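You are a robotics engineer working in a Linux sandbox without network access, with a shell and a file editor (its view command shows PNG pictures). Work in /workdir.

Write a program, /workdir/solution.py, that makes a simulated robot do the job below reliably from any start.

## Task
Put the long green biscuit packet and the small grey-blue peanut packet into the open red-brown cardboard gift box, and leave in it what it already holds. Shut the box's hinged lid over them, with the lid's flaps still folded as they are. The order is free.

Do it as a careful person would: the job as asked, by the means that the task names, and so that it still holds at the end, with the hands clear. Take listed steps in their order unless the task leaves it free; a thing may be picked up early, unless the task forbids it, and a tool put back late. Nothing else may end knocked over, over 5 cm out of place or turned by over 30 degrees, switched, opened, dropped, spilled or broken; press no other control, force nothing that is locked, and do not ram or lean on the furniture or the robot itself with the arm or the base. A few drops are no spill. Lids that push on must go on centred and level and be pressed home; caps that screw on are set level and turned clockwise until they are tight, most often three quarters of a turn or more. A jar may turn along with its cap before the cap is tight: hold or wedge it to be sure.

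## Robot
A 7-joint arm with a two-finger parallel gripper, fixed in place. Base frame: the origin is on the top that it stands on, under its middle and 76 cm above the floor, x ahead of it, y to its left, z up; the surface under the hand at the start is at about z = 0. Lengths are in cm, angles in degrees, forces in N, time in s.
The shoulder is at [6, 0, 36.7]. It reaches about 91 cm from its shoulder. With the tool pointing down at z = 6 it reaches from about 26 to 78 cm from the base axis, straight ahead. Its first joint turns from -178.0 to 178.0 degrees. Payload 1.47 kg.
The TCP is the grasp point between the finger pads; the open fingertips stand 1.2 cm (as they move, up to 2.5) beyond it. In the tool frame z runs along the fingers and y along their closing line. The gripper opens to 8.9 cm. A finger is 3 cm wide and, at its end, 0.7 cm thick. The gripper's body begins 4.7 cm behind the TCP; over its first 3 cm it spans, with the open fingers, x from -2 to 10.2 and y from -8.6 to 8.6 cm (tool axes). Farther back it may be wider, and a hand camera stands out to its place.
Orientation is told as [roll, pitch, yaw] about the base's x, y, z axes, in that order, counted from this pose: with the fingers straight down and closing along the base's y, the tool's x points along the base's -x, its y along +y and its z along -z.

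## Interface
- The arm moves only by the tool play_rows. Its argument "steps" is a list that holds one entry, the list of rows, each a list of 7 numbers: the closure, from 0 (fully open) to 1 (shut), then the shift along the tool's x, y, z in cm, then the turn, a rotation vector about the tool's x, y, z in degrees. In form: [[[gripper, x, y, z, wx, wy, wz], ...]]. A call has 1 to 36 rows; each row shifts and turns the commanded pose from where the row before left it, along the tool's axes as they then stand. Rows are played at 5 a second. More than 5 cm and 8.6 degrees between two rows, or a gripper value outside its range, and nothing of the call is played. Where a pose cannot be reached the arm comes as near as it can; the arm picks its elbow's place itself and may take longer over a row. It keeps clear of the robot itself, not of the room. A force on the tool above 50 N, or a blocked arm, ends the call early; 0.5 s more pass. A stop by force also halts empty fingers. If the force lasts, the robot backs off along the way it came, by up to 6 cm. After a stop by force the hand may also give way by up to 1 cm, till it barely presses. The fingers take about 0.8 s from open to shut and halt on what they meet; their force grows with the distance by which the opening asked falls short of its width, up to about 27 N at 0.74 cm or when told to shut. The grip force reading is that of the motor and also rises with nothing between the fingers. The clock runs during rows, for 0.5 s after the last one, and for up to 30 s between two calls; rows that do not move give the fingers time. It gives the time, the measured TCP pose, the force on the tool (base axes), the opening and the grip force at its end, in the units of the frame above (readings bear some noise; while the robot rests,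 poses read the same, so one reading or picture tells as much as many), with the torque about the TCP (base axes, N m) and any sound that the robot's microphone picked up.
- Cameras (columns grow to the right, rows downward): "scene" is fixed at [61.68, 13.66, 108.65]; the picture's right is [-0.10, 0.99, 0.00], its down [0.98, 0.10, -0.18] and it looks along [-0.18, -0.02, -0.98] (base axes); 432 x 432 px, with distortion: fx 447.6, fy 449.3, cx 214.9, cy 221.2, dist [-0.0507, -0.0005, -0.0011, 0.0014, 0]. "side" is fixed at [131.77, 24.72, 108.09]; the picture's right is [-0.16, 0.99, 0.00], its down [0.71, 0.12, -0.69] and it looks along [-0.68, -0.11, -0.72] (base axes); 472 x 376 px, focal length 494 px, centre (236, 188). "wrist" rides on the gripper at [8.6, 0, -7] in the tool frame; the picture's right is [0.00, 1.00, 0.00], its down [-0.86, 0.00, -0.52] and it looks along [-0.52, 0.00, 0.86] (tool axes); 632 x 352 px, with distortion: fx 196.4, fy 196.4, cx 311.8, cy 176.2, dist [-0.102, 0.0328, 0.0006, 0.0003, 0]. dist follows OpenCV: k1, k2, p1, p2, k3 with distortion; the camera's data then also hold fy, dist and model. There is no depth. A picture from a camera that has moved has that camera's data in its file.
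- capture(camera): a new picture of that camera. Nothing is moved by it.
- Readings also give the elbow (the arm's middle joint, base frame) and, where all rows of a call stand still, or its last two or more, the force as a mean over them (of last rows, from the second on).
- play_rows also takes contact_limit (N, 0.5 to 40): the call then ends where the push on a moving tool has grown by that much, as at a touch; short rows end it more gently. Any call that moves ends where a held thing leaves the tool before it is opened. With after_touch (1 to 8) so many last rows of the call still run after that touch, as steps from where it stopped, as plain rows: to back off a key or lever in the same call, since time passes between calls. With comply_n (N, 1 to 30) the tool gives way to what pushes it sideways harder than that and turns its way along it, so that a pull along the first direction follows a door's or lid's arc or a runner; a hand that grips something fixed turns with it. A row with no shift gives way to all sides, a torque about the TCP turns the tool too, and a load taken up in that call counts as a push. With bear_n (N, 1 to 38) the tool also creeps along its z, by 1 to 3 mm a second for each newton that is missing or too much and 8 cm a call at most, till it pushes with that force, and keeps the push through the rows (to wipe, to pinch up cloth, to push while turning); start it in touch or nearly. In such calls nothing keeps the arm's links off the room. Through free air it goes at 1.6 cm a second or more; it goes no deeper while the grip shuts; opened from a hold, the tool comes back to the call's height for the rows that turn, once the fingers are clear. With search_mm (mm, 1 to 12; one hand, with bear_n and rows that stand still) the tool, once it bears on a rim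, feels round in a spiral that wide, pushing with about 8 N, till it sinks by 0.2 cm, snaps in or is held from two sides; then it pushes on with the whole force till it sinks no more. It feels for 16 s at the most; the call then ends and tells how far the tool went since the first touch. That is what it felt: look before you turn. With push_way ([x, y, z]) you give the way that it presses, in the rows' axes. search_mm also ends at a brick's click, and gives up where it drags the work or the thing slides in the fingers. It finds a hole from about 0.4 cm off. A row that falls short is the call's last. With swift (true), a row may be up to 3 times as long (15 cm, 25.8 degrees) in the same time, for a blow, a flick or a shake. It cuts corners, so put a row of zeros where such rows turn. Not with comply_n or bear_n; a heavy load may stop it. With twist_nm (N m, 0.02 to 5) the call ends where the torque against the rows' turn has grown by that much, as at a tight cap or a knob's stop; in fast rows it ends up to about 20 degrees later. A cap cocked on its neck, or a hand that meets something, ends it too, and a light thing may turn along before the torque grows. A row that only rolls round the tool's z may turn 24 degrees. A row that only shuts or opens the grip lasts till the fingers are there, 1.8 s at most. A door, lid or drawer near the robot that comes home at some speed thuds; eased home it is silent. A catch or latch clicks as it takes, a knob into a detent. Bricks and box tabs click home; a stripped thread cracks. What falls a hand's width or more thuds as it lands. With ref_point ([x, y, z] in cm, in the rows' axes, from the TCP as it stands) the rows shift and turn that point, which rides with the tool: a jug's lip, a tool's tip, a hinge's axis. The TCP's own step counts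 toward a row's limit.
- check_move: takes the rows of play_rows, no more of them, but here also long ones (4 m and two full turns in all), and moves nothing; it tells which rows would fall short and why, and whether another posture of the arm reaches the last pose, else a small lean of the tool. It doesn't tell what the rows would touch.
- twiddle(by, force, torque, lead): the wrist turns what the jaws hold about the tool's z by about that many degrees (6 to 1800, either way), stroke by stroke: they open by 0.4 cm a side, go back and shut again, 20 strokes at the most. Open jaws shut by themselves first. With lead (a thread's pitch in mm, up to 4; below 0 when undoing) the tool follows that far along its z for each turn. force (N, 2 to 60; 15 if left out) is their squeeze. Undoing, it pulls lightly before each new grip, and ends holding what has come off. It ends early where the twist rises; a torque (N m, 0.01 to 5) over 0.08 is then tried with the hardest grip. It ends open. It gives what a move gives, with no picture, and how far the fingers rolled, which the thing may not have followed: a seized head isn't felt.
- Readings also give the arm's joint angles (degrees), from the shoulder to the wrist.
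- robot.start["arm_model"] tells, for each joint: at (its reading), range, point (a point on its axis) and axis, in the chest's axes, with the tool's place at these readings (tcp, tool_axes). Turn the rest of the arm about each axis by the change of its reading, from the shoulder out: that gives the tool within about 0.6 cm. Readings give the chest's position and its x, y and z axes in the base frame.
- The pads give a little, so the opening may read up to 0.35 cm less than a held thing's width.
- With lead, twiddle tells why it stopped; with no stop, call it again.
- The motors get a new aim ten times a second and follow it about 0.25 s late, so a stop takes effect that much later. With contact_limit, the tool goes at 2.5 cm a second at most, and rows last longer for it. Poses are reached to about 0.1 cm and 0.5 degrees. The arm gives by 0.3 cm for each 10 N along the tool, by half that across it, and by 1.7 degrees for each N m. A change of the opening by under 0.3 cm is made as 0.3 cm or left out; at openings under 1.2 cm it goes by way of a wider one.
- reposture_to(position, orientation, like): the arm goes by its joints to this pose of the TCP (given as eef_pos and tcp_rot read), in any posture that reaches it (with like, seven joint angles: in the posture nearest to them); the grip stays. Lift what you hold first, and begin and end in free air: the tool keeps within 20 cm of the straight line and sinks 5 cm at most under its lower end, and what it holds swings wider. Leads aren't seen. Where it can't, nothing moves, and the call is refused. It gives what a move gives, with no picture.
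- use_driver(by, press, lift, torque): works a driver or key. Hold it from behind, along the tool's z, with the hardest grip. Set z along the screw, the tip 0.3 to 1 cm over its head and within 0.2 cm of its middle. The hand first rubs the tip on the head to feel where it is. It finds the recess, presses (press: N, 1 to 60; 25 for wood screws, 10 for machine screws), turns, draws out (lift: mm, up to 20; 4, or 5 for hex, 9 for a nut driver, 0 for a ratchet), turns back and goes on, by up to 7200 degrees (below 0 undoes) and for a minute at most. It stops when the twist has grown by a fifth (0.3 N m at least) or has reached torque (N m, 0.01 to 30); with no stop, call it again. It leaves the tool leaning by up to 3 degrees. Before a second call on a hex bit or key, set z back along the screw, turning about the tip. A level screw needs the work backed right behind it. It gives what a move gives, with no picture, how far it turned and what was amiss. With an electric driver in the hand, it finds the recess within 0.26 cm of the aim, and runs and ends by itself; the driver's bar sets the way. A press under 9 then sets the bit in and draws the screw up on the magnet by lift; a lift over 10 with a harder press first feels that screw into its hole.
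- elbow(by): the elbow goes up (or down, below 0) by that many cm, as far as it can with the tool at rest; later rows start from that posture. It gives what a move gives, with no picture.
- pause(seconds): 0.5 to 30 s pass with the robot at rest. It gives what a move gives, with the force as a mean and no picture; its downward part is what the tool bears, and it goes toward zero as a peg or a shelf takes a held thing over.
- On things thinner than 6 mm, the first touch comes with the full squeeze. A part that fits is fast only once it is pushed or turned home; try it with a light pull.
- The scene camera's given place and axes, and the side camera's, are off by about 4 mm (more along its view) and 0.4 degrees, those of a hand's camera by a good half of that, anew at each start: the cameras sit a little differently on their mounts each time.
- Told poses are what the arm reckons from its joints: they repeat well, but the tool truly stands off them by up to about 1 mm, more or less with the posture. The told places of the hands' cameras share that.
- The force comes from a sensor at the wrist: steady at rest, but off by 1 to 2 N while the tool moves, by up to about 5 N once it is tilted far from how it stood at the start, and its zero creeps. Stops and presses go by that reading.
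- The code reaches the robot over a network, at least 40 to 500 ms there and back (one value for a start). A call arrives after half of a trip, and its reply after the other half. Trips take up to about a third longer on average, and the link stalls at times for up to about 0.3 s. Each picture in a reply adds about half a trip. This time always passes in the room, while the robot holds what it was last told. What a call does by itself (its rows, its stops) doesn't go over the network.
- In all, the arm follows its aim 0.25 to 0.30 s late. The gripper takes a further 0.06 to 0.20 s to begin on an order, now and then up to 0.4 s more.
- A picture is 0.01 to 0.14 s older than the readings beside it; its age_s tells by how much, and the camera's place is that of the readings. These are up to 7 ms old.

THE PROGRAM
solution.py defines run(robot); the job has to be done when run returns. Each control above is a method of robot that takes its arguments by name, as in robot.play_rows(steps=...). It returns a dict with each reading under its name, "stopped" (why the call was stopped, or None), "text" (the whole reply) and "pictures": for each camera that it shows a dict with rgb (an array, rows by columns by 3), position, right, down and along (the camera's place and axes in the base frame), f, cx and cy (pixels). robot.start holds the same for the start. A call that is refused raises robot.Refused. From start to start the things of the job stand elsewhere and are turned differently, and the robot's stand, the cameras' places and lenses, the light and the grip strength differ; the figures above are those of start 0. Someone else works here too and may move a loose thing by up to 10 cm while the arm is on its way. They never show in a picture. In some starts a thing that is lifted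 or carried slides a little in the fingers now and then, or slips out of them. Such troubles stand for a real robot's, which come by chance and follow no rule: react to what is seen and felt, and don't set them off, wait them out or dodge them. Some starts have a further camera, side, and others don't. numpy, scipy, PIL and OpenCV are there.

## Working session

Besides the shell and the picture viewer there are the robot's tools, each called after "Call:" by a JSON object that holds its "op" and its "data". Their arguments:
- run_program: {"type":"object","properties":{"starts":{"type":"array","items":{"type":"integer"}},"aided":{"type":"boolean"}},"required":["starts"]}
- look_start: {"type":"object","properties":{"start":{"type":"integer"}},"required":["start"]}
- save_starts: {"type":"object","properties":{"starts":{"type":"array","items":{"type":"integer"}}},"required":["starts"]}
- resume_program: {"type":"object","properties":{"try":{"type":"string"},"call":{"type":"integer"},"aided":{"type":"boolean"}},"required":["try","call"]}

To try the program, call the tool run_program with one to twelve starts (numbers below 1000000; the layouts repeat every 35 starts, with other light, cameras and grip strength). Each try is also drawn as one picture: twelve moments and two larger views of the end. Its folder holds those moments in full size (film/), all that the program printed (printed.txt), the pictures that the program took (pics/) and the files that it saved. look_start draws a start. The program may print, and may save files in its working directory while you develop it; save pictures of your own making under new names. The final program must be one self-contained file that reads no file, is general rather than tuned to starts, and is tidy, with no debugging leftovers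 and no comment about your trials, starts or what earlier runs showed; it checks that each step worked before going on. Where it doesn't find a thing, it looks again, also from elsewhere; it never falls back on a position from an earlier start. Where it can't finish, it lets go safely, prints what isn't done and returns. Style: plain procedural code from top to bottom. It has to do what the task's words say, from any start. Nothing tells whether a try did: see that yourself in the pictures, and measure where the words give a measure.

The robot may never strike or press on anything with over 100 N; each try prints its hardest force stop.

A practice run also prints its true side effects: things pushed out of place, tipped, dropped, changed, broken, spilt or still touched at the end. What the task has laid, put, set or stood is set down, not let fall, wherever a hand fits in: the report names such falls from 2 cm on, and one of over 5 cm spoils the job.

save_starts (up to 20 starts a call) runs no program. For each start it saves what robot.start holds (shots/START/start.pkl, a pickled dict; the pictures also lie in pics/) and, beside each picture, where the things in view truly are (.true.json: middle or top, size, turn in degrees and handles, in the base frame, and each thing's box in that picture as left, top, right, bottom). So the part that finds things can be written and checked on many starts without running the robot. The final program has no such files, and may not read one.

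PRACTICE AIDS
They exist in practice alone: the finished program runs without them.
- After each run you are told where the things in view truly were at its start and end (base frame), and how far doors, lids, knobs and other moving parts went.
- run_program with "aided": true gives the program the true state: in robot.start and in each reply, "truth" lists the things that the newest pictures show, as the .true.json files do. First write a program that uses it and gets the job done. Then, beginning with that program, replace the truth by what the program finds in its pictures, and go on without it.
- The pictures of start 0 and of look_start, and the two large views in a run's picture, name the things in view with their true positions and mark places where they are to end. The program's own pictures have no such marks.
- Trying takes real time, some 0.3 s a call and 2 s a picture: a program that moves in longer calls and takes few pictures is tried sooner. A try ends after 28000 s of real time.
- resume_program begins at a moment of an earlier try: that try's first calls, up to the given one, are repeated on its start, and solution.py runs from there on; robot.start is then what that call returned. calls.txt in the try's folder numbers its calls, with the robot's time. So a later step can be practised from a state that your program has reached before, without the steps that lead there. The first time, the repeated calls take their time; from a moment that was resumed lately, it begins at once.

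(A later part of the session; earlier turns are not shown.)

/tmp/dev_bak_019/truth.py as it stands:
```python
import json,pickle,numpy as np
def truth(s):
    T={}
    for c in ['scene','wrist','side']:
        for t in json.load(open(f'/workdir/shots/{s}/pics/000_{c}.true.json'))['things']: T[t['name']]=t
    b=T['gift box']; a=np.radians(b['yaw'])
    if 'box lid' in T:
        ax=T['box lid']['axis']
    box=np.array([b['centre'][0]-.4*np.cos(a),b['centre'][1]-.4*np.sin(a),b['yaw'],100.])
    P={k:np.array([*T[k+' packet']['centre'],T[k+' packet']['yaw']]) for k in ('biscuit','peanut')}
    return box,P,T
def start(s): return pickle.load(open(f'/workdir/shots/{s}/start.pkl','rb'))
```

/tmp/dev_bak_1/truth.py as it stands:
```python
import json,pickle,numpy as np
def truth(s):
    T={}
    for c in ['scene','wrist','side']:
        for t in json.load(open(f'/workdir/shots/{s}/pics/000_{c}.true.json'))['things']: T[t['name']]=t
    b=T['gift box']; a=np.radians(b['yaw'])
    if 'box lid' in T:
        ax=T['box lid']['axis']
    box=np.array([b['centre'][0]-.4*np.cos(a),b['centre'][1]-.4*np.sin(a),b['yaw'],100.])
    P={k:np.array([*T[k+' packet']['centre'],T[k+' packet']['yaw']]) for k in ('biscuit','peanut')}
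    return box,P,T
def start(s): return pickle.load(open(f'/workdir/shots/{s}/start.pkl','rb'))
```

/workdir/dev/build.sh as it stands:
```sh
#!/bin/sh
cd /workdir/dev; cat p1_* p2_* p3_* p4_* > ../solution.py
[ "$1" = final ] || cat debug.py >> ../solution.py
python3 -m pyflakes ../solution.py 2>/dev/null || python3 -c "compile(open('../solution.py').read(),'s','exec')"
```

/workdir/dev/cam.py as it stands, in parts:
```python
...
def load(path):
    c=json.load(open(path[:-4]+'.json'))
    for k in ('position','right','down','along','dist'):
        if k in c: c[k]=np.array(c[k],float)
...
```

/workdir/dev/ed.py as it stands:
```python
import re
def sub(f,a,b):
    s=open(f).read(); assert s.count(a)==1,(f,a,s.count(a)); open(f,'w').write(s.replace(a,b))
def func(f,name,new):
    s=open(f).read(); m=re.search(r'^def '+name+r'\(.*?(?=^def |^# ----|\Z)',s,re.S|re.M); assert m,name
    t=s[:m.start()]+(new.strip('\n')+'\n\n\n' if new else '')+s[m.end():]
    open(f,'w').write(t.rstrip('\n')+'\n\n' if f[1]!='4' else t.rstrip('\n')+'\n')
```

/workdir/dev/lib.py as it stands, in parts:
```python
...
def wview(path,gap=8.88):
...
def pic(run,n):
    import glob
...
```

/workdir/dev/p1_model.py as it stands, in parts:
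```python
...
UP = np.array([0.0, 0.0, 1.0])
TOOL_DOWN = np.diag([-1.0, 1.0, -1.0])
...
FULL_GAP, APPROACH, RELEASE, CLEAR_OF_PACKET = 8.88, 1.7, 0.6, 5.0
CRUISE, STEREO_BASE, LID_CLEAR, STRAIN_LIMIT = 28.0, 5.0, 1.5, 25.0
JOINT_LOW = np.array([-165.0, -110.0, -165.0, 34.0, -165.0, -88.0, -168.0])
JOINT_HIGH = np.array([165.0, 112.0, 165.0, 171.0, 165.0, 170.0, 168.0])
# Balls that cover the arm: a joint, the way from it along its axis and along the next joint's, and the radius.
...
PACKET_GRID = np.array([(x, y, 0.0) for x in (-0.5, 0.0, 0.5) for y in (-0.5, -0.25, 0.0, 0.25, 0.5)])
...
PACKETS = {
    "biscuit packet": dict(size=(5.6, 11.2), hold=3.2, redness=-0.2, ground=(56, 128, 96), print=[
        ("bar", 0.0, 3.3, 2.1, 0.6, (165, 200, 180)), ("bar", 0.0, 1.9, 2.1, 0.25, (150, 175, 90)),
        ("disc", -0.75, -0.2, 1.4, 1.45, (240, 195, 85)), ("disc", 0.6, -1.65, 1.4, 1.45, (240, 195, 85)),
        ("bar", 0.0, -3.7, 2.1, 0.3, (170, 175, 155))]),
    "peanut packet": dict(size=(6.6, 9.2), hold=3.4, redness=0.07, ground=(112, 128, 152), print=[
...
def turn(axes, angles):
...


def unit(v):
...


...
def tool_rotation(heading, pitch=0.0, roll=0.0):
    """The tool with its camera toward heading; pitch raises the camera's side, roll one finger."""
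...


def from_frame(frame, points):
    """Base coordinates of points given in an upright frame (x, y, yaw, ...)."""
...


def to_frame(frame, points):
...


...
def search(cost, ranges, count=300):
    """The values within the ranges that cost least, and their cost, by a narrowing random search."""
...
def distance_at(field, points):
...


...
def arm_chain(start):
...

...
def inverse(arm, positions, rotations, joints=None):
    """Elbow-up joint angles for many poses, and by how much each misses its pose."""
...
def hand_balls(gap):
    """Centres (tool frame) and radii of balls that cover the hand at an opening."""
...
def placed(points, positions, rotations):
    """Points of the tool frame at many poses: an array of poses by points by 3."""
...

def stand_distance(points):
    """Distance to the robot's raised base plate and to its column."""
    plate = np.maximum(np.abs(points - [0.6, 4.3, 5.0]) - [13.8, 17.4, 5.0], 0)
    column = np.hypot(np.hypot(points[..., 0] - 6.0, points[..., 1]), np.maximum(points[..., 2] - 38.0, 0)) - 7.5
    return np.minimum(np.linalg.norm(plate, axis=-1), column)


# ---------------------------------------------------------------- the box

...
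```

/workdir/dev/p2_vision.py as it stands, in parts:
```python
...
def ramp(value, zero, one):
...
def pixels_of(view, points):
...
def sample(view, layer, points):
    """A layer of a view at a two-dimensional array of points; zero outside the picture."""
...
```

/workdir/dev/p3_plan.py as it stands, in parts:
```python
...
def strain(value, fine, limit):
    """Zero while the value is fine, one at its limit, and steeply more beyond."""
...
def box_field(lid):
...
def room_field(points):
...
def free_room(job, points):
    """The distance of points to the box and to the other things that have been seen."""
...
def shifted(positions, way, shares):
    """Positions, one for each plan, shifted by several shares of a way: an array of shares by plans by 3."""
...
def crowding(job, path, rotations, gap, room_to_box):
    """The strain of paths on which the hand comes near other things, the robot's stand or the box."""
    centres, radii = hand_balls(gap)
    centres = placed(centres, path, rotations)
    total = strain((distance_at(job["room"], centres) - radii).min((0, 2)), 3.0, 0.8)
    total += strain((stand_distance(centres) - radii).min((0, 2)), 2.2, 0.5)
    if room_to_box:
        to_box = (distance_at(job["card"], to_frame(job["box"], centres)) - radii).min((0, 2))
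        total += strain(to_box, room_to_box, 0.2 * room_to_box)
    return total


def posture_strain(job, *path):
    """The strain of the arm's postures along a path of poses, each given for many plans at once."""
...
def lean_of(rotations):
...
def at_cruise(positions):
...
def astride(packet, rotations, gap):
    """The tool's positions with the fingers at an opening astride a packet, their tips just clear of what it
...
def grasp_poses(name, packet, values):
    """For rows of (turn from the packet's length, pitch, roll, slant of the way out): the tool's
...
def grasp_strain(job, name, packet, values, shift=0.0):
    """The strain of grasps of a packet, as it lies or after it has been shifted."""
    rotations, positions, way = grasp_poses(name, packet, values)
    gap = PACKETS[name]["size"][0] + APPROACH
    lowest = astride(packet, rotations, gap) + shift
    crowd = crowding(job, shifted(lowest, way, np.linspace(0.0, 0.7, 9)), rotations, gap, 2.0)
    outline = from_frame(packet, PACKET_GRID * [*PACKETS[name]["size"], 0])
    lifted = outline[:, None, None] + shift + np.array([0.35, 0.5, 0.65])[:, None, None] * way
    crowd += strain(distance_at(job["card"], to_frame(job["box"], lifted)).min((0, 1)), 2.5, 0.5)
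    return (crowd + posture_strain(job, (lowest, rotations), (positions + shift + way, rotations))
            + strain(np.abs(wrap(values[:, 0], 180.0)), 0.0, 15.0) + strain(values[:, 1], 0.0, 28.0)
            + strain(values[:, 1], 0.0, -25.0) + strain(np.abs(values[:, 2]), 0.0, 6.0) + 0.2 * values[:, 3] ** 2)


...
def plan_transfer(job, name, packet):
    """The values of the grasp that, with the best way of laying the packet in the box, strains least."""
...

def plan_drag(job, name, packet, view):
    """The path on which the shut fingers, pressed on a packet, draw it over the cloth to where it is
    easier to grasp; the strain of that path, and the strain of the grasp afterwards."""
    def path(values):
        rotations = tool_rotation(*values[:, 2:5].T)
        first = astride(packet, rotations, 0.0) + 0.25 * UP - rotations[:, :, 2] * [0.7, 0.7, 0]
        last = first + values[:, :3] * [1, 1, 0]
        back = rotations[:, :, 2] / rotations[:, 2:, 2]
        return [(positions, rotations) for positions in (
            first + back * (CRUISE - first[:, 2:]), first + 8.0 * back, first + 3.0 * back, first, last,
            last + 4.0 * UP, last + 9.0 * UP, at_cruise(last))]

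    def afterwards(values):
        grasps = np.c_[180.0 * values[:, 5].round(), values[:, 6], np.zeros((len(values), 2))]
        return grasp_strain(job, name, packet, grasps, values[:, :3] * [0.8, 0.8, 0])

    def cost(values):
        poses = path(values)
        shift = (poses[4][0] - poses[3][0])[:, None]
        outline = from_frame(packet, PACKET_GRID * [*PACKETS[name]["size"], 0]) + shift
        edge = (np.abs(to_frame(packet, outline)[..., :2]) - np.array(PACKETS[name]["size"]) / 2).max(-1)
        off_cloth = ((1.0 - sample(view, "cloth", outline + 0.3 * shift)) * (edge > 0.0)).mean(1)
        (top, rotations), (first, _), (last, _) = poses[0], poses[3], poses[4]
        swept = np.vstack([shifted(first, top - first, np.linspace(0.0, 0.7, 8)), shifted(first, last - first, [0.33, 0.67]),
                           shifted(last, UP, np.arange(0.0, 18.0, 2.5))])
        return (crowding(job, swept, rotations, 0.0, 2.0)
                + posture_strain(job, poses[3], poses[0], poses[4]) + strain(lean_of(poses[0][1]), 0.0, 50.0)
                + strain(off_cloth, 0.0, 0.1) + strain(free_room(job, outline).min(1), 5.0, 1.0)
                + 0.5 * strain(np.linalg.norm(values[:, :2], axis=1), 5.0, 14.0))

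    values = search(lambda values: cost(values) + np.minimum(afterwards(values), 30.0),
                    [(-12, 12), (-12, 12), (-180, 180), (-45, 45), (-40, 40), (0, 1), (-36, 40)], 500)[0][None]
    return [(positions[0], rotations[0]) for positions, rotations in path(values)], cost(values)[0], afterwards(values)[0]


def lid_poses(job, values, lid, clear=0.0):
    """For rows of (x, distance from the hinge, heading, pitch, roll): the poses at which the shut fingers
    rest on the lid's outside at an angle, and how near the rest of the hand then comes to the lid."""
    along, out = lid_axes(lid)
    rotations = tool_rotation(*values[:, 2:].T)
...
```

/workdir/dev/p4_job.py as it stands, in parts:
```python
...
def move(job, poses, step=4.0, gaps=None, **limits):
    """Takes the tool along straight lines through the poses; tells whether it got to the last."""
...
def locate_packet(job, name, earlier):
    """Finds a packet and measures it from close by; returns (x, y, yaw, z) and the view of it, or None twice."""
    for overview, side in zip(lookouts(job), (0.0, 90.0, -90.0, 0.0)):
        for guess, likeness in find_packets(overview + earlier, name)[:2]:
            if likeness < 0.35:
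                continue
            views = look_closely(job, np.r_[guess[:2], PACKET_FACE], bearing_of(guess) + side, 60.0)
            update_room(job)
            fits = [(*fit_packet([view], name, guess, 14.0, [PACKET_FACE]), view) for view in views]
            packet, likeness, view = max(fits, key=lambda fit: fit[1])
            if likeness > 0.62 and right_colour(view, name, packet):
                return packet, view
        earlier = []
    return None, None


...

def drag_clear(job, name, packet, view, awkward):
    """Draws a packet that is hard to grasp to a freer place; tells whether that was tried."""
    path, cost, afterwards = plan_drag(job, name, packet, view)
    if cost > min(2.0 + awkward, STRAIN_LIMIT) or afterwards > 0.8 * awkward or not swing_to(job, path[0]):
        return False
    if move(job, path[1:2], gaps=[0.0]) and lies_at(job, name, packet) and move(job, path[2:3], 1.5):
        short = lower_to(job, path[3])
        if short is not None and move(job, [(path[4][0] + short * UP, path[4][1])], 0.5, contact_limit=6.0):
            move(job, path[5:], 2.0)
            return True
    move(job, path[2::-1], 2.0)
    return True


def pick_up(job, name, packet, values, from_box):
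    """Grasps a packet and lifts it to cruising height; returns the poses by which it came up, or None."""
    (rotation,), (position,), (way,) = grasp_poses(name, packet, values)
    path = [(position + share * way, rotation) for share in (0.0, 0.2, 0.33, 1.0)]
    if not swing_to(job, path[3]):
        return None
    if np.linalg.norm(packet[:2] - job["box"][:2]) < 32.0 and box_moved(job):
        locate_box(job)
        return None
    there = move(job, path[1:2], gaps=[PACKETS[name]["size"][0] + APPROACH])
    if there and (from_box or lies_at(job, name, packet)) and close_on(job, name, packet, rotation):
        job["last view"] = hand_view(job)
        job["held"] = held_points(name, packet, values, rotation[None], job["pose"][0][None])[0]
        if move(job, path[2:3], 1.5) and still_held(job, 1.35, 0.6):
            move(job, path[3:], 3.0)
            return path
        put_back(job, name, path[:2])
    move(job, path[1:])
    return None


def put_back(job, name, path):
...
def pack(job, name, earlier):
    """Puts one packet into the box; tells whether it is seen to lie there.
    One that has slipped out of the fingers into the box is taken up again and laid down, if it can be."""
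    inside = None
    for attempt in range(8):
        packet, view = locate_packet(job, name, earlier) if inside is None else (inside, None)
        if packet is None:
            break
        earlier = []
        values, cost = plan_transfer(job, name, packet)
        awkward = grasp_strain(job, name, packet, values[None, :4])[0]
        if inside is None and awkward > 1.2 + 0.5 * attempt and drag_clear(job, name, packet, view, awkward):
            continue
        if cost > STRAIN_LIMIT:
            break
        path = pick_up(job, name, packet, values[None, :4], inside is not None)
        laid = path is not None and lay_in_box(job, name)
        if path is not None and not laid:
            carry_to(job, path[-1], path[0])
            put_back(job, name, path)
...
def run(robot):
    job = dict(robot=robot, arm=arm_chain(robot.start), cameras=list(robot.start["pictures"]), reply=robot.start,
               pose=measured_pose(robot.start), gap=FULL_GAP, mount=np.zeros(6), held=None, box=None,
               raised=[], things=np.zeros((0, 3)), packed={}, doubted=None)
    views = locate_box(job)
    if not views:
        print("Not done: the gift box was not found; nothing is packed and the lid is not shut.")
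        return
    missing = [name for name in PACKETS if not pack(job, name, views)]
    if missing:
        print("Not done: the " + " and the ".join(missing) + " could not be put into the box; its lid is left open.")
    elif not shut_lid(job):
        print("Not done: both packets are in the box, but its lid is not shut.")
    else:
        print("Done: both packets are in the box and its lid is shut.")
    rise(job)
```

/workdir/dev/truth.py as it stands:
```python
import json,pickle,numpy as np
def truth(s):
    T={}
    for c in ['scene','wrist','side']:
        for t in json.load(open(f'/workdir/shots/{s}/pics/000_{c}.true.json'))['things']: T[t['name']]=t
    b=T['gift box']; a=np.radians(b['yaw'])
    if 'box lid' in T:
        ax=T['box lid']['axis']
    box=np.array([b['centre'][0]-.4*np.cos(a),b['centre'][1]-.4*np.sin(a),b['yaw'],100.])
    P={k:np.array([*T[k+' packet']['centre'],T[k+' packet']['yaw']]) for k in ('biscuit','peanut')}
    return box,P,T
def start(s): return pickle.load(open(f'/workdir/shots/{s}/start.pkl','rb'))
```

View /workdir/runs/021_start169/film.png

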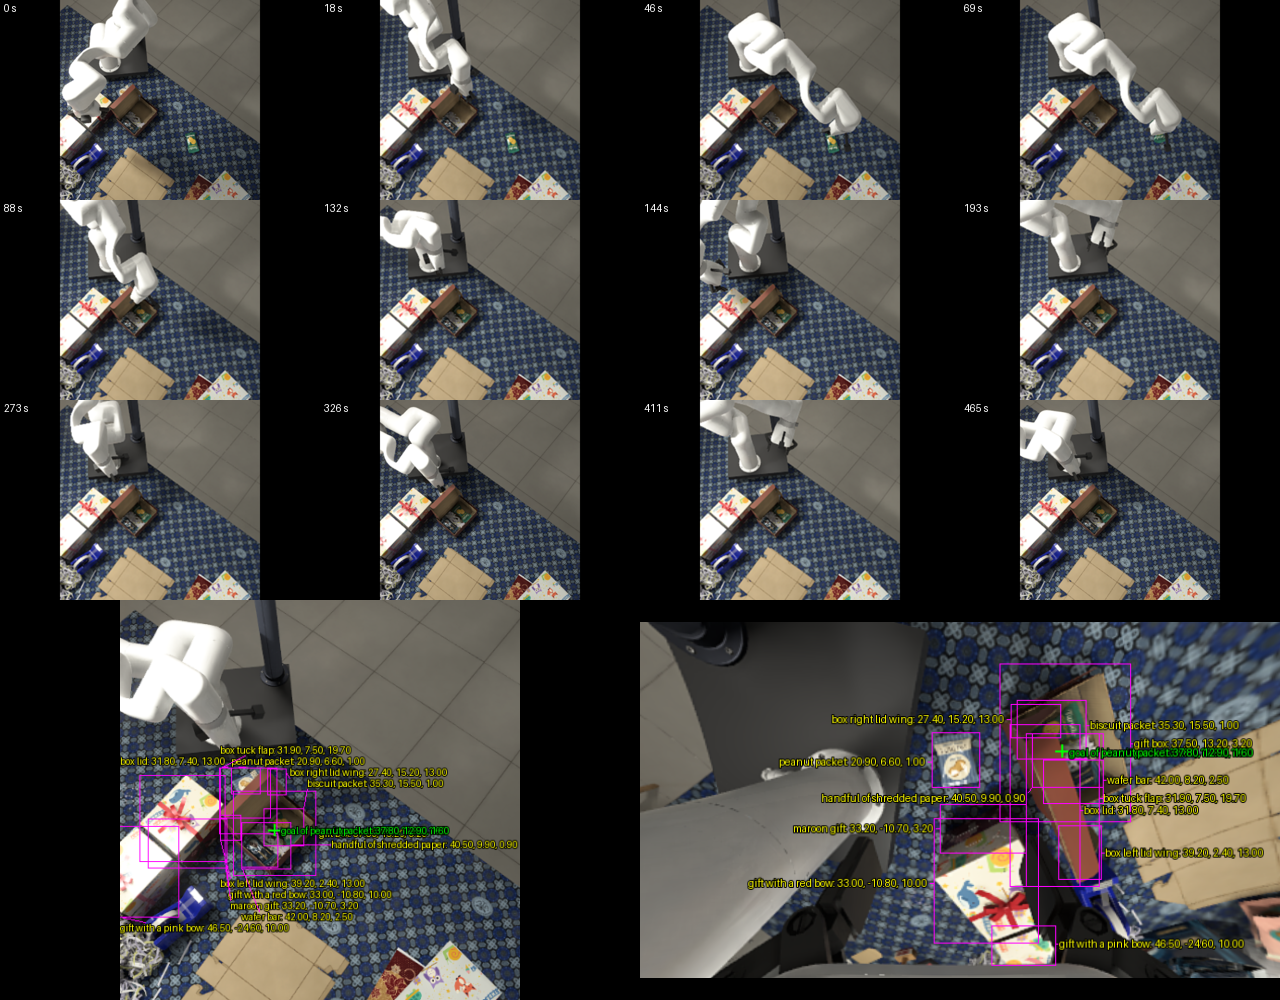

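```bash
cd /workdir/dev; cat > t20.py <<'EOF'
from lib import *
run='021_start169'; s=29
box,P,T=truth(s); th=np.load(f'../runs/{run}/things.npy').astype(float)
job=dict(arm=arm_chain(start(s)),box=box,card=box_field(100.),room=room_field(th),packed={},held=None)
name='peanut packet'; pk=np.array([20.9,6.55,206,1.3])
def parts(v):
    v=np.array([v],float); R,p,way=grasp_poses(name,pk,v); gap=6.6+APPROACH; low=astride(pk,R,gap)
    c,r=hand_balls(gap); C=placed(c,shifted(low,way,np.linspace(0,.7,9)),R)
    J,miss=inverse(job['arm'],low,R); J2,m2=inverse(job['arm'],p+way,R,J)
    print(v[0],'tot %.1f'%grasp_strain(job,name,pk,v)[0],'room %.1f'%(distance_at(job['room'],C)-r).min(),'stand %.1f'%(stand_distance(C)-r).min(),'box',(distance_at(job['card'],to_frame(box,C))-r).min(-1)[:,0].round(1),'post %.1f'%posture_strain(job,(low,R),(p+way,R))[0],J[0].round(),miss.round(2),m2.round(2))
parts([170.97,-4.61,5.58,.18]); parts([169.67,9.95,-1.46,.55]); parts([6,27,-1,0]); parts([6,27,-1,.5]);parts([6,27,-1,1])
for flip in (0,180):
    v,c=search(lambda v:grasp_strain(job,name,pk,v),[(flip-18,flip+18),(-36,40),(-9,9),(0,1)]); parts(v)
print(th[(np.hypot(th[:,0]-21,th[:,1]-6)<14)].round().astype(int)[::8].tolist())
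EOF
python3 t20.py; grep plan_transfer ../runs/018_start134/log.txt ../runs/015_start134/log.txt | grep pean | cut -c1-200
```

```text
[170.97  -4.61   5.58   0.18] tot 21.4 room 2.9 stand -0.7 box [1.7 1.3 1.  0.6 0.4 0.5 1.2 2.5 2.7] post 2.1 [ -24.   23.   29.  168. -136.   20.   32.] [0.] [0.02]
[169.67   9.95  -1.46   0.55] tot 21.9 room 1.0 stand -0.6 box [1.7 1.6 1.2 1.  0.6 0.2 0.9 2.2 2.7] post 0.9 [ 106.   41.  -57.  171.  115.   46. -168.] [0.04] [0.]
[ 6. 27. -1.  0.] tot 93.9 room 2.6 stand -0.7 box [ 0.6  0.2 -0.2 -0.6 -0.4 -0.6 -0.3  0.9  2.2] post 60.6 [111.  41. -56. 171. -53. -11. 168.] [3.28] [0.04]
[ 6.  27.  -1.   0.5] tot 91.1 room 2.6 stand -0.7 box [ 0.6  0.  -0.4 -0.2  0.  -0.   0.1  1.6  2. ] post 60.6 [111.  41. -56. 171. -53. -11. 168.] [3.28] [0.01]
[ 6. 27. -1.  1.] tot 85.5 room 2.6 stand -0.7 box [0.6 0.  0.4 0.8 1.1 1.9 2.8 3.1 3.5] post 60.6 [111.  41. -56. 171. -53. -11. 168.] [3.28] [0.]
[-14.6   -9.2   -3.32   0.21] tot 25.3 room 0.3 stand -0.7 box [2.6 2.2 2.  1.6 1.2 1.2 1.7 2.9 3. ] post 0.9 [ 53.  20. -18. 167. 135.  19. -21.] [0.01] [0.02]
[170.14   9.45  -1.29   0.75] tot 19.1 room 1.0 stand -0.6 box [1.7 1.6 1.2 1.  0.6 0.4 1.1 2.2 2.9] post 0.9 [ 106.   41.  -56.  171.  115.   46. -168.] [0.03] [0.]
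[[29, -4, 13], [29, -4, 13], [29, -3, 13], [29, -3, 13], [29, -3, 14], [29, -3, 13], [29, -3, 12], [28, -3, 14], [29, -3, 12], [28, -3, 14], [29, -3, 12], [32, -3, 13], [29, -3, 12], [32, -2, 13], [29, -3, 12], [32, -2, 13], [29, -2, 12], [32, -2, 13], [30, -2, 13], [32, -2, 13], [30, -2, 13], [32, -2, 13], [31, -2, 13], [30, -2, 13], [32, -2, 13], [30, -2, 13], [32, -2, 13], [31, -2, 13], [33, -1, 14], [31, -1, 13], [33, -1, 14], [31, -1, 13], [33, -1, 14], [31, -1, 13], [33, -1, 14], [31, -1, 13], [33, -1, 14], [32, -1, 13], [30, -1, 13], [32, -1, 14], [31, -1, 13], [32, -1, 13], [31, -1, 14], [32, 0, 14], [31, 0, 14], [32, 0, 13], [33, 0, 13], [31, 0, 13], [32, 0, 13], [33, 0, 13], [31, 0, 14], [31, 0, 14], [24, -5, 12], [28, 4, 18], [27, -5, 13], [28, -5, 13], [28, -5, 13], [27, -5, 6], [27, -5, 6], [30, -2, 13], [28, -1, 13], [31, -4, 13], [29, -3, 13], [26, -6, 6], [25, -6, 6], [30, -5, 12], [28, -3, 12], [25, -7, 6], [28, -5, 12], [26, -3, 12], [29, -5, 13], [27, -5, 12], [27, -5, 12], [26, -5, 12], [26, -5, 12], [25, -5, 12], [25, -6, 12], [24, -6, 12], [24, -7, 12], [24, -7, 12], [23, -7, 12], [31, 1, 12], [32, 0, 12], [31, 0, 12], [30, 0, 12], [32, 0, 12], [31, 0, 12], [33, -1, 12], [31, -1, 12], [33, -1, 12], [31, -1, 13], [29, -1, 12], [31, -1, 12], [29, -1, 12], [31, -1, 12], [29, -1, 12], [31, -2, 12], [29, -1, 12], [31, -2, 13], [30, -2, 12], [32, -2, 13], [31, -2, 12], [29, -2, 12], [31, -3, 13], [31, -3, 12], [31, -3, 12], [31, -3, 12], [29, -3, 13], [31, -4, 13], [29, -3, 12], [31, -4, 13], [28, -4, 13], [30, -4, 13], [28, -4, 13], [30, -4, 13], [28, -4, 12], [30, -4, 12], [27, -4, 12], [29, -5, 13], [27, -4, 12], [29, -5, 13], [26, -4, 12], [28, -5, 13], [26, -5, 12], [28, -5, 13], [26, -5, 12], [29, -6, 13], [27, -5, 12], [26, -6, 12], [26, -6, 12], [26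, -6, 13], [26, -6, 13], [26, -7, 12], [24, -7, 13], [24, -7, 13], [24, -8, 13], [33, -1, 14], [33, -1, 13], [32, -2, 13], [32, -2, 13], [32, -2, 13], [32, -1, 13], [31, 0, 13], [31, -3, 13], [31, -1, 13], [31, 0, 12], [31, -2, 13], [31, 0, 12], [30, -2, 13], [31, -1, 12], [30, -4, 12], [30, -3, 12], [30, 0, 12], [30, -3, 12], [29, -5, 13], [30, -3, 12], [29, -5, 13], [29, -2, 12], [29, -6, 12], [29, -2, 12], [29, -5, 12], [29, -3, 12], [28, -5, 13], [28, -3, 12], [28, -5, 13], [28, -3, 12], [27, -6, 13], [27, -4, 12], [28, -3, 12], [27, -5, 12], [28, -3, 11], [27, -5, 12], [28, -4, 10], [26, -5, 12], [27, -3, 10], [26, -5, 12], [27, -4, 9], [26, -5, 12], [26, -5, 11], [25, -6, 12], [26, -5, 12], [25, -7, 12], [25, -6, 12], [26, -5, 10], [24, -5, 12], [25, -5, 10], [24, -6, 12], [24, -7, 12], [24, -6, 12], [24, -6, 11], [23, -7, 11], [33, 0, 13], [32, -1, 13], [32, -1, 13], [32, -2, 13], [32, -2, 12], [31, 0, 13], [31, -3, 13], [31, -1, 13], [31, 0, 12], [31, -2, 13], [31, 0, 12], [30, -2, 13], [31, 0, 12], [30, -2, 13], [31, -1, 11], [30, -1, 13], [30, -4, 13], [30, -1, 13], [29, -4, 13], [29, 1, 13], [29, -2, 13], [29, -5, 13], [29, -2, 13], [29, -5, 13], [29, -2, 13], [28, -5, 13], [28, -2, 13], [28, -5, 13], [28, -2, 13], [28, -5, 13], [28, -2, 13], [27, -5, 13], [27, -3, 13], [27, -6, 13], [27, -4, 13], [27, -2, 12], [26, -5, 13], [27, -4, 12], [26, -6, 13], [26, -5, 12], [26, -4, 12], [26, -7, 12], [26, -4, 12], [25, -7, 13], [25, -5, 12], [25, -7, 13], [25, -5, 12], [24, -7, 13], [25, -5, 12], [24, -7, 13], [25, -5, 12], [24, -7, 13], [24, -6, 12], [23, -7, 13], [24, -7, 12], [23, -7, 12], [23, -8, 12], [33, -1, 13], [32, -2, 13], [32, -2, 13], [32, -2, 13], [31, -1, 13], [31, 0, 13], [31, -2, 13], [31, -1, 13], [31, -4, 13], [31, -2, 12], [30, -4, 13], [31, -2, 12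], [30, -4, 13], [30, -1, 12], [30, -4, 12], [30, -1, 12], [30, -4, 12], [31, 0, 11], [30, -2, 12], [30, -5, 12], [30, 0, 12], [29, -3, 12], [30, -1, 12], [29, -3, 12], [28, -6, 13], [29, -3, 12], [28, -6, 13], [28, -3, 12], [28, -5, 13], [28, -3, 12], [28, -6, 12], [28, -3, 12], [27, -6, 13], [27, -4, 12], [29, -2, 10], [27, -4, 12], [28, -3, 9], [27, -4, 12], [27, -6, 12], [27, -3, 12], [26, -6, 12], [28, -4, 9], [26, -5, 12], [27, -4, 11], [26, -6, 12], [26, -5, 11], [25, -6, 12], [26, -5, 12], [25, -7, 12], [25, -5, 12], [26, -5, 9], [24, -5, 12], [25, -6, 10], [24, -6, 12], [24, -6, 12], [24, -6, 12], [23, -7, 12], [33, -1, 14], [33, 0, 13], [32, 0, 14], [32, -1, 13], [32, 0, 13], [32, -3, 13], [32, -3, 12], [31, -1, 13], [31, -1, 12], [31, -3, 13], [31, -2, 12], [31, -1, 12], [31, -4, 12], [30, -2, 12], [31, -1, 11], [30, -3, 12], [31, -1, 10], [30, -2, 12], [29, -5, 12], [30, -1, 12], [29, -4, 12], [29, -1, 12], [29, -4, 12], [29, -1, 12], [29, -3, 12], [29, -2, 11], [28, -3, 12], [28, -6, 13], [28, -2, 12], [28, -5, 12], [28, -3, 12], [27, -6, 12], [28, -3, 12], [27, -6, 12], [28, -4, 12], [27, -6, 12], [27, -4, 12], [27, -6, 12], [26, -4, 12], [27, -4, 11], [26, -6, 12], [26, -4, 12], [25, -7, 12], [26, -6, 12], [26, -5, 10], [25, -5, 12], [26, -5, 10], [25, -6, 12], [25, -6, 10], [24, -7, 12], [24, -5, 12], [24, -8, 12], [23, -7, 12], [24, -7, 11], [33, -1, 14], [32, -1, 14], [32, 0, 13], [32, 0, 13], [32, 0, 13], [32, -2, 13], [31, -1, 13], [31, 0, 13], [31, -3, 13], [31, -1, 13], [31, -4, 13], [31, -2, 12], [30, -4, 13], [31, -2, 12], [30, -5, 13], [30, -1, 12], [30, -5, 12], [30, 0, 12], [30, -3, 12], [31, 0, 11], [30, -2, 12], [30, -5, 12], [30, -1, 12], [29, -3, 12], [30, -1, 12], [29, -3, 12], [28, -5, 13], [29, -2, 12], [29, -5, 12], [29, -2, 12], [28, -5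, 12], [28, -1, 12], [28, -4, 12], [28, -2, 12], [28, -4, 12], [28, -2, 11], [27, -4, 12], [28, -3, 12], [27, -5, 12], [27, -3, 12], [27, -6, 12], [26, -5, 12], [27, -4, 12], [26, -6, 12], [26, -5, 12], [27, -4, 10], [26, -6, 12], [26, -5, 10], [25, -6, 12], [25, -5, 12], [24, -7, 12], [24, -6, 12], [24, -6, 12], [24, -6, 12], [24, -6, 11], [23, -7, 11], [31, 1, 13], [31, 0, 13], [31, 0, 13], [33, 0, 12], [32, 0, 12], [30, 0, 12], [32, -1, 12], [31, 0, 12], [33, -1, 12], [31, -1, 12], [33, -1, 13], [31, -1, 12], [33, -2, 13], [31, -1, 12], [33, -2, 13], [31, -2, 12], [29, -1, 12], [31, -2, 12], [29, -2, 12], [31, -2, 13], [30, -2, 12], [32, -3, 13], [31, -3, 12], [30, -3, 12], [29, -3, 12], [29, -3, 12], [31, -3, 12], [29, -3, 12], [31, -4, 12], [29, -4, 13], [31, -4, 12], [28, -4, 12], [30, -4, 13], [28, -4, 12], [30, -4, 13], [27, -4, 12], [29, -4, 13], [27, -4, 12], [29, -5, 13], [26, -4, 12], [28, -5, 13], [26, -4, 12], [28, -5, 13], [26, -5, 12], [28, -5, 13], [26, -5, 12], [28, -5, 12], [26, -5, 12], [25, -5, 12], [25, -6, 12], [25, -6, 12], [26, -6, 12], [26, -7, 12], [25, -7, 12], [24, -7, 13], [24, -8, 13]]
../runs/018_start134/log.txt:plan_transfer (peanut packet [ 20.8    6.55 204.     1.3 ]) -> ([189.06  27.59  -0.3    0.3    0.76   0.16   4.44  13.46  12.57 -17.37] 8.13) [13.6]
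../runs/015_start134/log.txt:plan_transfer (peanut packet [ 20.8    6.75 206.     1.3 ]) -> ([189.21  18.43  -3.64   0.38   1.44   0.44   4.8   24.02  13.13 -19.25] 15.52) [18.6]
```

```bash
cd /workdir/dev; cat > t21.py <<'EOF'
from lib import *
import re,glob
arm=arm_chain(start(0))
for f in sorted(glob.glob('/workdir/runs/*/log.txt')):
    run=f.split('/')[3]
    if run[:3]<sys.argv[1]: continue
    last=-99
    for l in open(f):
        m=re.match(r'\s+([\d.]+) at (\[.*?\]) (\[.*?\]) gap ([\d.]+) F (\[.*?\]) J (\[.*?\])(.*)',l)
        if m:
            p,r,g,F,J=[eval(m[k]) for k in range(2,7)]
            if (J[3]>166 or abs(J[2])>30) and p[2]<6 and float(m[1])-last>12:
                last=float(m[1]); R=turn('xyz',r)@TOOL_DOWN; Jm,miss=inverse(arm,np.array([p]),R[None])
                print(run,m[1],p,'lean %.0f'%lean_of(R[None])[0],'gap',g,J,'model',Jm[0].round().astype(int),miss.round(1),m[7][:8])
EOF
python3 t21.py 013; sed -i '$d' t20.py; echo "parts([189.06,27.59,-.3,.3]); parts([189.06,27.59,-.3,.8]); parts([189.21,18.43,-3.64,.38])" >> t20.py; python3 t20.py | tail -3
```

```text
013_start100 202.1 [20.95, -18.83, 4.24] lean 6 gap 8.32 [-47, 14, -7, 168, -16, 4, -11] model [-46  14  -7 168 -16   4 -12] [0.]  
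013_start100 257.4 [20.97, -18.9, 4.37] lean 6 gap 8.28 [-47, 13, -7, 168, -17, 4, -15] model [-46  13  -7 168 -16   4 -16] [0.]  
013_start100 272.7 [21.15, -18.85, 2.8] lean 6 gap 3.25 [-45, 18, -9, 167, -18, 0, -13] model [-44  19  -8 167 -13   0 -17] [0.]  
013_start100 291.1 [20.98, -19.08, 4.32] lean 6 gap 8.36 [-46, 14, -9, 167, -22, 5, -14] model [-45  14  -9 167 -21   5 -15] [0.]  
013_start98 207.6 [20.26, 8.66, 4.63] lean 14 gap 8.35 [90, -58, -116, 171, -93, 51, 105] model [ 46   9  -9 171  75  15  -2] [1.1]  
013_start99 116.3 [21.09, 6.28, 4.82] lean 24 gap 8.27 [6, 9, 6, 171, 66, 23, -175] model [ -29   11   38  171   56   17 -168] [1.7]  
015_start128 134.0 [80.39, -22.56, 4.47] lean 19 gap 3.01 [-6, 82, -31, 41, 47, 46, 143] model [-20  79   5  44   3  39 158] [0.]  
015_start131 131.8 [82.77, -16.03, 4.48] lean 20 gap 3.07 [2, 86, -39, 39, 50, 46, 146] model [-12  80   0  42  -1  39 162] [0.]  
015_start133 122.4 [70.29, -21.5, 4.64] lean 18 gap 3.07 [4, 64, -34, 80, 65, 44, 106] model [-29  57  10  84   9  27 133] [0.]  
015_start133 200.9 [25.26, 7.26, 4.61] lean 16 gap 8.29 [11, 11, 8, 167, 52, 16, 11] model [ 13  11   7 167  53  16  10] [0.]  
015_start134 172.9 [20.62, 7.08, 4.84] lean 19 gap 8.28 [82, -55, -118, 170, -87, 46, -71] model [  11    8   12  171   66   17 -168] [2.]  
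018_start134 108.7 [20.57, 6.93, 4.7] lean 28 gap 8.31 [115, -22, -124, 176, 12, 11, -144] model [ -44   16   48  171   49   16 -168] [2.]  
019_start141 103.0 [25.75, 5.99, 4.35] lean 12 gap 8.28 [19, 12, -6, 168, -51, 11, -3] model [ 24  12 -11 169 -48  10  -6] [0.]  
019_start148 94.9 [23.97, 5.68, 4.31] lean 4 gap 8.33 [25, 11, -10, 178, -12, -5, 11] model [ 17  14 -18 171 -71  -2  55] [0.]  
019_start149 148.6 [26.06, -3.85, 4.48] lean 12 gap 8.28 [55, -54, -120, 168, -102, 38, 147] model [ -6  12   2 166 101  11   8] [0.]  
019_start149 174.2 [46.08, -10.12, 5.22] lean 17 gap 3.25 [103, -68, -112, 118, -67, 73, 35] model [-13  32   0 124  -1  42  -7] [0.]  
019_start150 93.6 [66.57, -24.06, 4.48] lean 1 gap 3.08 [4, 66, -37, 75, 42, 52, 121] model [-21  58  -1  78  -1  44 143] [0.]  
019_start150 128.5 [30.25, 4.46, 4.39] lean 6 gap 8.27 [12, 14, -4, 167, -12, 5, -1] model [ 14  14  -4 167 -10   5  -3] [0.]  
020_start155 134.6 [25.54, 24.34, 1.87] lean 7 gap 8.31 [27, 31, 31, 155, 56, -14, -98] model [ 34  27  18 160  18 -12 -64] [0.]  
020_start163 141.7 [80.5, -22.67, 4.75] lean 20 gap 3.04 [-6, 83, -32, 41, 49, 46, 142] model [-20  78   5  44   3  39 157] [0.]  
021_start166 147.5 [82.49, -15.82, 4.71] lean 18 gap 3.09 [1, 86, -40, 37, 49, 48, 161] model [ -5  81 -17  40  22  43 168] [0.]  
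021_start168 218.0 [22.89, 7.24, 4.38] lean 9 gap 8.37 [91, -50, -117, 170, -98, 42, 117] model [ 28  12   7 169  89   7  -9] [0.]  
021_start168 245.1 [68.9, -20.5, 5.1] lean 7 gap 3.36 [127, -78, -121, 68, -59, 64, 76] model [-23  60   4  72   5  48  48] [0.]  
021_start170 146.5 [19.53, -19.39, 4.31] lean 6 gap 8.32 [-51, 14, -10, 168, -36, 3, -16] model [-45  14 -13 169 -27   2 -22] [0.]  
021_start174 123.3 [19.42, 7.64, 4.57] lean 17 gap 8.29 [27, 8, 5, 174, 41, 14, -4] model [ 69  11 -32 171  58  20 -16] [1.3]  
[189.06  27.59  -0.3    0.3 ] tot 35.8 room -1.1 stand 0.7 box [ 1.2  0.8  0.4  0.  -0.3 -0.4  0.2  1.4  2.5] post 0.7 [ -41.   27.   41.  171.   42.    7. -168.] [0.04] [0.]
[189.06  27.59  -0.3    0.8 ] tot 34.7 room -1.1 stand 0.7 box [ 1.2  0.8  0.6  0.2  0.  -0.3  0.6  1.7  3.1] post 0.7 [ -41.   27.   41.  171.   42.    7. -168.] [0.04] [0.01]
[189.21  18.43  -3.64   0.38] tot 49.9 room -2.1 stand 0.7 box [ 0.6  0.2 -0.2 -0.4 -0.4 -0.6 -0.3  1.   2. ] post 1.0 [ -24.   23.   41.  171.   58.    1. -168.] [0.14] [0.02]
```

```bash
cd /workdir/dev; cat > /tmp/e.py <<'EOF'
from ed import *
sub('p1_model.py','JOINT_LOW = np.array([-165.0, -110.0, -165.0, 34.0, -165.0, -88.0, -168.0])','JOINT_LOW = np.array([-165.0, -110.0, -40.0, 34.0, -105.0, -88.0, -168.0])')
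sub('p1_model.py','JOINT_HIGH = np.array([165.0, 112.0, 165.0, 171.0, 165.0, 170.0, 168.0])','JOINT_HIGH = np.array([165.0, 112.0, 40.0, 172.0, 105.0, 170.0, 168.0])')
func('p1_model.py','stand_distance','''
def stand_distance(points):
    """Distance to the robot's raised base plate and to its column; below zero inside them."""
    beyond = np.abs(points - [0.6, 4.3, 0.0]) - [13.8, 17.4, 10.0]
    plate = np.linalg.norm(np.maximum(beyond, 0.0), axis=-1) + np.minimum(beyond.max(-1), 0.0)
    column = np.hypot(np.hypot(points[..., 0] - 6.0, points[..., 1]), np.maximum(points[..., 2] - 38.0, 0)) - 7.5
    return np.minimum(plate, column)
''')
sub('p3_plan.py','''    total += strain((stand_distance(centres) - radii).min((0, 2)), 2.2, 0.5)
''','''    total += 2.0 * strain((stand_distance(centres) - radii).min((0, 2)), 2.2, 0.2)
''')
sub('p3_plan.py','''    return (crowd + posture_strain(job, (lowest, rotations), (positions + shift + way, rotations))
''','''    for position, rotation in job["failed"]:
        apart = np.degrees(Rotation.from_matrix(rotation.T @ rotations).magnitude())
        crowd += 3.0 * ramp(np.linalg.norm(positions + shift - position, axis=1), 4.0, 2.0) * ramp(apart, 25.0, 10.0)
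    return (crowd + posture_strain(job, (positions + shift + way, rotations), (lowest, rotations))
''')
func('p3_plan.py','plan_drag','''
def plan_drag(job, name, packet, view):
    """The path on which the shut fingers, pressed on a packet, draw it over the cloth to where it is
    easier to grasp; the strain of that path, and the strain of the grasp afterwards."""
    outline = from_frame(packet, PACKET_GRID * [*PACKETS[name]["size"], 0])

    def path(values):
        rotations = tool_rotation(*values[:, 2:5].T)
        first = astride(packet, rotations, 0.0) + 0.25 * UP - rotations[:, :, 2] * [0.7, 0.7, 0]
        last = first + values[:, :3] * [1, 1, 0]
        back = rotations[:, :, 2] / rotations[:, 2:, 2]
        return [(positions, rotations) for positions in (
            first + back * (CRUISE - first[:, 2:]), first + 8.0 * back, first + 3.0 * back, first, last, at_cruise(last))]

    def afterwards(values):
        grasps = np.c_[180.0 * values[:, 5].round(), values[:, 6], np.zeros((len(values), 2))]
        return grasp_strain(job, name, packet, grasps, values[:, :3] * [0.85, 0.85, 0])

    def cost(values):
        poses = path(values)
        (top, rotations), (first, _), (last, _) = poses[0], poses[3], poses[4]
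        swept = np.vstack([shifted(first, top - first, np.linspace(0.1, 0.7, 7)),
                           shifted(first, last - first, np.linspace(0.0, 1.0, 8)),
                           shifted(last, UP, np.arange(2.5, 18.0, 2.5))])
        way = (last - first)[:, None]
        passed = outline + np.array([0.3, 0.65, 1.0])[:, None, None, None] * way
        ground = np.hstack([passed[1], passed[2] + 2.5 * unit(way)])
        covered = (np.abs(to_frame(packet, ground)[..., :2]) < np.array(PACKETS[name]["size"]) / 2).all(-1)
        off_cloth = ((1.0 - sample(view, "cloth", ground)) * ~covered).mean(1)
        room = free_room(job, passed).min(2)
        return (crowding(job, swept, rotations, 0.0, 2.0) + posture_strain(job, poses[0], poses[3], poses[4])
                + strain(lean_of(rotations), 0.0, 50.0) + strain(off_cloth, 0.0, 0.08)
                + strain(room.min(0), 1.5, 0.3) + strain(room[2], 5.0, 1.0)
                + strain(np.linalg.norm(values[:, :2], axis=1), 5.0, 20.0))

    values = search(lambda values: cost(values) + np.minimum(afterwards(values), 30.0),
                    [(-20, 20), (-20, 20), (-180, 180), (-45, 45), (-40, 40), (0, 1), (-36, 40)], 600)[0][None]
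    return [(positions[0], rotations[0]) for positions, rotations in path(values)], cost(values)[0], afterwards(values)[0]
''')
sub('p4_job.py','''        put_back(job, name, path[:2])
    move(job, path[1:])
    return None
''','''        put_back(job, name, path[:2])
    job["failed"].append(path[0])
    move(job, path[1:])
    return None
''')
sub('p4_job.py','packed={}, doubted=None)','packed={}, failed=[], doubted=None)')
EOF
PYTHONPATH=. python3 /tmp/e.py; sed -i "s/packed={},held=None)/packed={},held=None,failed=[])/" t9.py t20.py
cat > t22.py <<'EOF'
# drag/grasp plan from a run's own things and close view: t22.py RUN PIC name x y yaw
from lib import *
run,n,name=sys.argv[1],int(sys.argv[2]),sys.argv[3]+' packet'; s=int(run.split('start')[1])%35
box,P,T=truth(s); th=np.load(f'../runs/{run}/things.npy').astype(float)
job=dict(arm=arm_chain(start(s)),box=box,card=box_field(100.),room=room_field(th),packed={},held=None,failed=[])
pk=np.array([*P[sys.argv[3]][:2],P[sys.argv[3]][3],1.3]); view=wview(pic(run,n),3.2)
v,c=plan_transfer(job,name,pk); print(run,v,c,grasp_strain(job,name,pk,v[None,:4]))
path,dc,after=plan_drag(job,name,pk,view); print('drag',(path[4][0]-path[3][0]).round(1),'lean',lean_of(path[0][1][None]),dc,after)
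im=np.uint8(np.clip(view['rgb'][...,::-1]*(.5+.5*view['cloth'][...,None]),0,255)).copy()
for sh in (0,path[4][0]-path[3][0]):
    cv2.polylines(im,[np.int32(pixels_of(view,from_frame(pk,PACKET_GRID[[0,4,14,10]]*[*PACKETS[name]['size'],0])+sh))],True,(0,255,255))
cv2.imwrite(f'/tmp/d{n}.png',im)
EOF
grep -B12 "plan_transfer (peanut" ../runs/021_start169/log.txt | grep -E "pic|fit_packet" | head -12; python3 t22.py 021_start169 23 peanut & python3 t22.py 021_start169 29 peanut; wait; python3 mont.py /tmp/m.png 2 1 /tmp/d23.png /tmp/d29.png
```

```text
  pic scene #19
  pic wrist #20
  pic side #21
  pic wrist #22
  pic wrist #23
fit_packet (peanut packet [ 20.2   6.  200.    1.3] 14.00) -> ([ 21.    6.4 206.    1.3] 0.84) [0.5]
fit_packet (peanut packet [ 20.2   6.  200.    1.3] 14.00) -> ([ 20.9   6.4 206.    1.3] 0.86) [0.5]
  pic scene #25
  pic wrist #26
  pic side #27
  pic wrist #28
  pic wrist #29
021_start169 [189.25   4.86  -5.97   0.67   2.86  -1.14   3.07 -95.5  -10.93   5.95] 20.814871024040443 [19.18]
drag [0.1 6.4 0. ] lean [46.01] 2.5155373959501524 88.58758741428119
021_start169 [189.25   4.86  -5.97   0.67   2.86  -1.14   3.07 -95.5  -10.93   5.95] 20.814871024040443 [19.18]
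drag [ 1.6 17.8  0. ] lean [47.53] 6.490166130283017 2.7645287784121844
```

View /tmp/m.png

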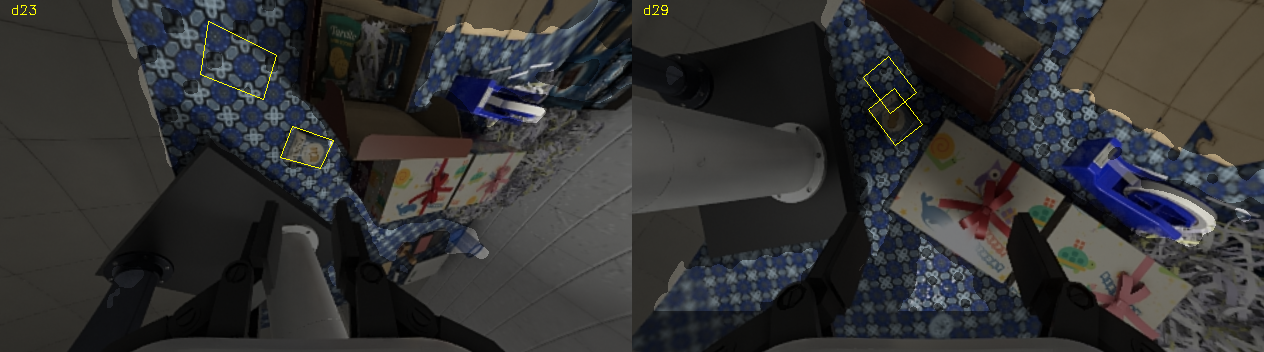

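```bash
cd /workdir/dev; cat > /tmp/e.py <<'EOF'
from ed import *
sub('p3_plan.py','def plan_drag(job, name, packet, view):','def plan_drag(job, name, packet, views):')
sub('p3_plan.py','''        off_cloth = ((1.0 - sample(view, "cloth", ground)) * ~covered).mean(1)
''','''        off_cloth = ((1.0 - np.max([sample(view, "cloth", ground) for view in views], 0)) * ~covered).mean(1)
''')
sub('p4_job.py','returns (x, y, yaw, z) and the view of it, or None twice.','returns (x, y, yaw, z) and the new views, or None twice.')
sub('p4_job.py','''                return packet, view
''','''                return packet, overview + views
''')
sub('p4_job.py','def drag_clear(job, name, packet, view, awkward):','def drag_clear(job, name, packet, views, awkward):')
sub('p4_job.py','plan_drag(job, name, packet, view)','plan_drag(job, name, packet, views)')
sub('p4_job.py','        packet, view = locate_packet','        packet, views = locate_packet')
sub('p4_job.py','and drag_clear(job, name, packet, view, awkward)','and drag_clear(job, name, packet, views, awkward)')
sub('t9.py','plan_drag(job,name,pk,view)','plan_drag(job,name,pk,[view])')
sub('t22.py','plan_drag(job,name,pk,view)','plan_drag(job,name,pk,[view])')
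EOF
PYTHONPATH=. python3 /tmp/e.py; ./build.sh; (timeout 570 python3 t9.py 29 3 9 19 20 24 27 28 30 34 > /tmp/a.txt 2>&1 & timeout 570 python3 t9.py 7 14 17 21 23 26 1 8 10 > /tmp/b.txt 2>&1; wait); cat /tmp/a.txt /tmp/b.txt
```

```text
29  b 1.1 g0.2 (-1 -10 -1) t9 | p 13.1 g11.1 (-0 28 -4) DRAG[ 4. 18.] lean 48 c3.7 a0.9  p 2.4 g0.9 (1 -17 -1) t3 |
3  b 3.7 g0.1 (0 6 -1) t27 | p 5.2 g3.1 (-10 24 4) DRAG[ 6. -6.] lean 24 c0.3 a0.3  p 2.9 g0.6 (-1 -16 -0) t17 |
9  b 1.7 g1.0 (3 -19 2) t3 | p 3.0 g1.6 (-8 -17 -2) DRAG[6. 4.] lean 22 c0.4 a0.5  p 2.1 g0.6 (-3 -7 -0) t7 |
19  b 0.8 g0.1 (-1 -8 0) t2 | p 5.4 g4.1 (-14 -22 -5) DRAG[ 2. -7.] lean 22 c0.2 a0.3  p 1.8 g0.4 (2 -4 0) t4 |
20  b 1.0 g0.1 (-1 4 -1) t5 | p 31.0 g29.3 (-15 28 6) DRAG[ 3. -7.] lean 24 c0.3 a0.4  p 2.1 g0.4 (1 -5 -0) t3 |
24  b 1.5 g0.7 (1 -12 -1) t1 | p 4.6 g3.1 (-15 -12 -1) DRAG[2. 4.] lean 18 c0.2 a0.3  p 1.8 g0.4 (-1 -11 0) t4 |
27  b 2.4 g1.4 (0 -25 -2) DRAG[-7. -4.] lean 21 c0.3 a0.1  b 0.9 g0.1 (-0 7 0) t8 | p 2.7 g1.3 (7 17 -1) DRAG[ 4. -2.] lean 15 c0.1 a0.3  p 1.8 g0.3 (1 -2 -0) t7 |
28  b 14.8 g13.2 (-1 28 5) DRAG[-11.  13.] lean 40 c1.8 a0.1  b 0.9 g0.1 (0 6 -0) t7 | p 3.0 g1.7 (9 -12 2) DRAG[7. 6.] lean 26 c0.4 a0.4  p 1.9 g0.4 (1 -5 1) t2 |
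30  b 0.8 g0.1 (-1 -4 -1) t1 | p 3.8 g2.4 (-7 -17 -2) DRAG[ 5. -7.] lean 30 c0.5 a0.4  p 1.8 g0.4 (1 1 0) t3 |
34  b 1.1 g0.1 (1 -5 0) t13 | p 2.5 g1.1 (-1 -19 0) t5 |
7  b 21.9 g20.6 (4 32 -6) DRAG[-13.  -1.] lean 50 c8.0 a1.0  b 1.6 g0.7 (-0 -9 -1) t5 | p 1.8 g0.4 (0 -5 -0) t7 |
14  b 3.0 g1.6 (-5 25 2) DRAG[-6. -4.] lean 21 c0.3 a0.1  b 1.2 g0.2 (1 9 1) t10 | p 1.8 g0.3 (1 -1 -0) t3 |
17  b 6.8 g3.8 (-14 27 5) DRAG[-10.   7.] lean 28 c0.6 a0.3  b 1.2 g0.3 (-1 -5 -0) t5 | p 2.0 g0.4 (1 -3 0) t8 |
21  b 61.6 g58.3 (3 40 -6) DRAG[-13.   3.] lean 53 c4.4 a1.1  b 2.0 g1.3 (1 -21 1) t5 | p 1.8 g0.4 (2 -6 0) t1 |
23  b 10.3 g8.6 (15 34 -6) DRAG[-11.   2.] lean 20 c0.5 a0.0  b 1.4 g0.4 (-2 -13 0) t8 | p 2.0 g0.6 (2 -15 1) t6 |
26  b 11.5 g9.6 (8 37 -5) DRAG[-11.  -0.] lean 30 c0.8 a0.1  b 2.5 g0.4 (-1 -13 1) t16 | p 2.6 g0.4 (1 -5 1) t17 |
1  b 1.8 g1.0 (5 -18 3) t3 | p 2.2 g0.6 (-1 -13 -0) t6 |
8  b 1.1 g0.2 (-2 -10 -1) t6 | p 2.3 g0.8 (-1 -14 1) t6 |
10  b 1.6 g1.0 (2 -6 5) t5 | p 1.7 g0.4 (-0 -4 -0) t2 |
```

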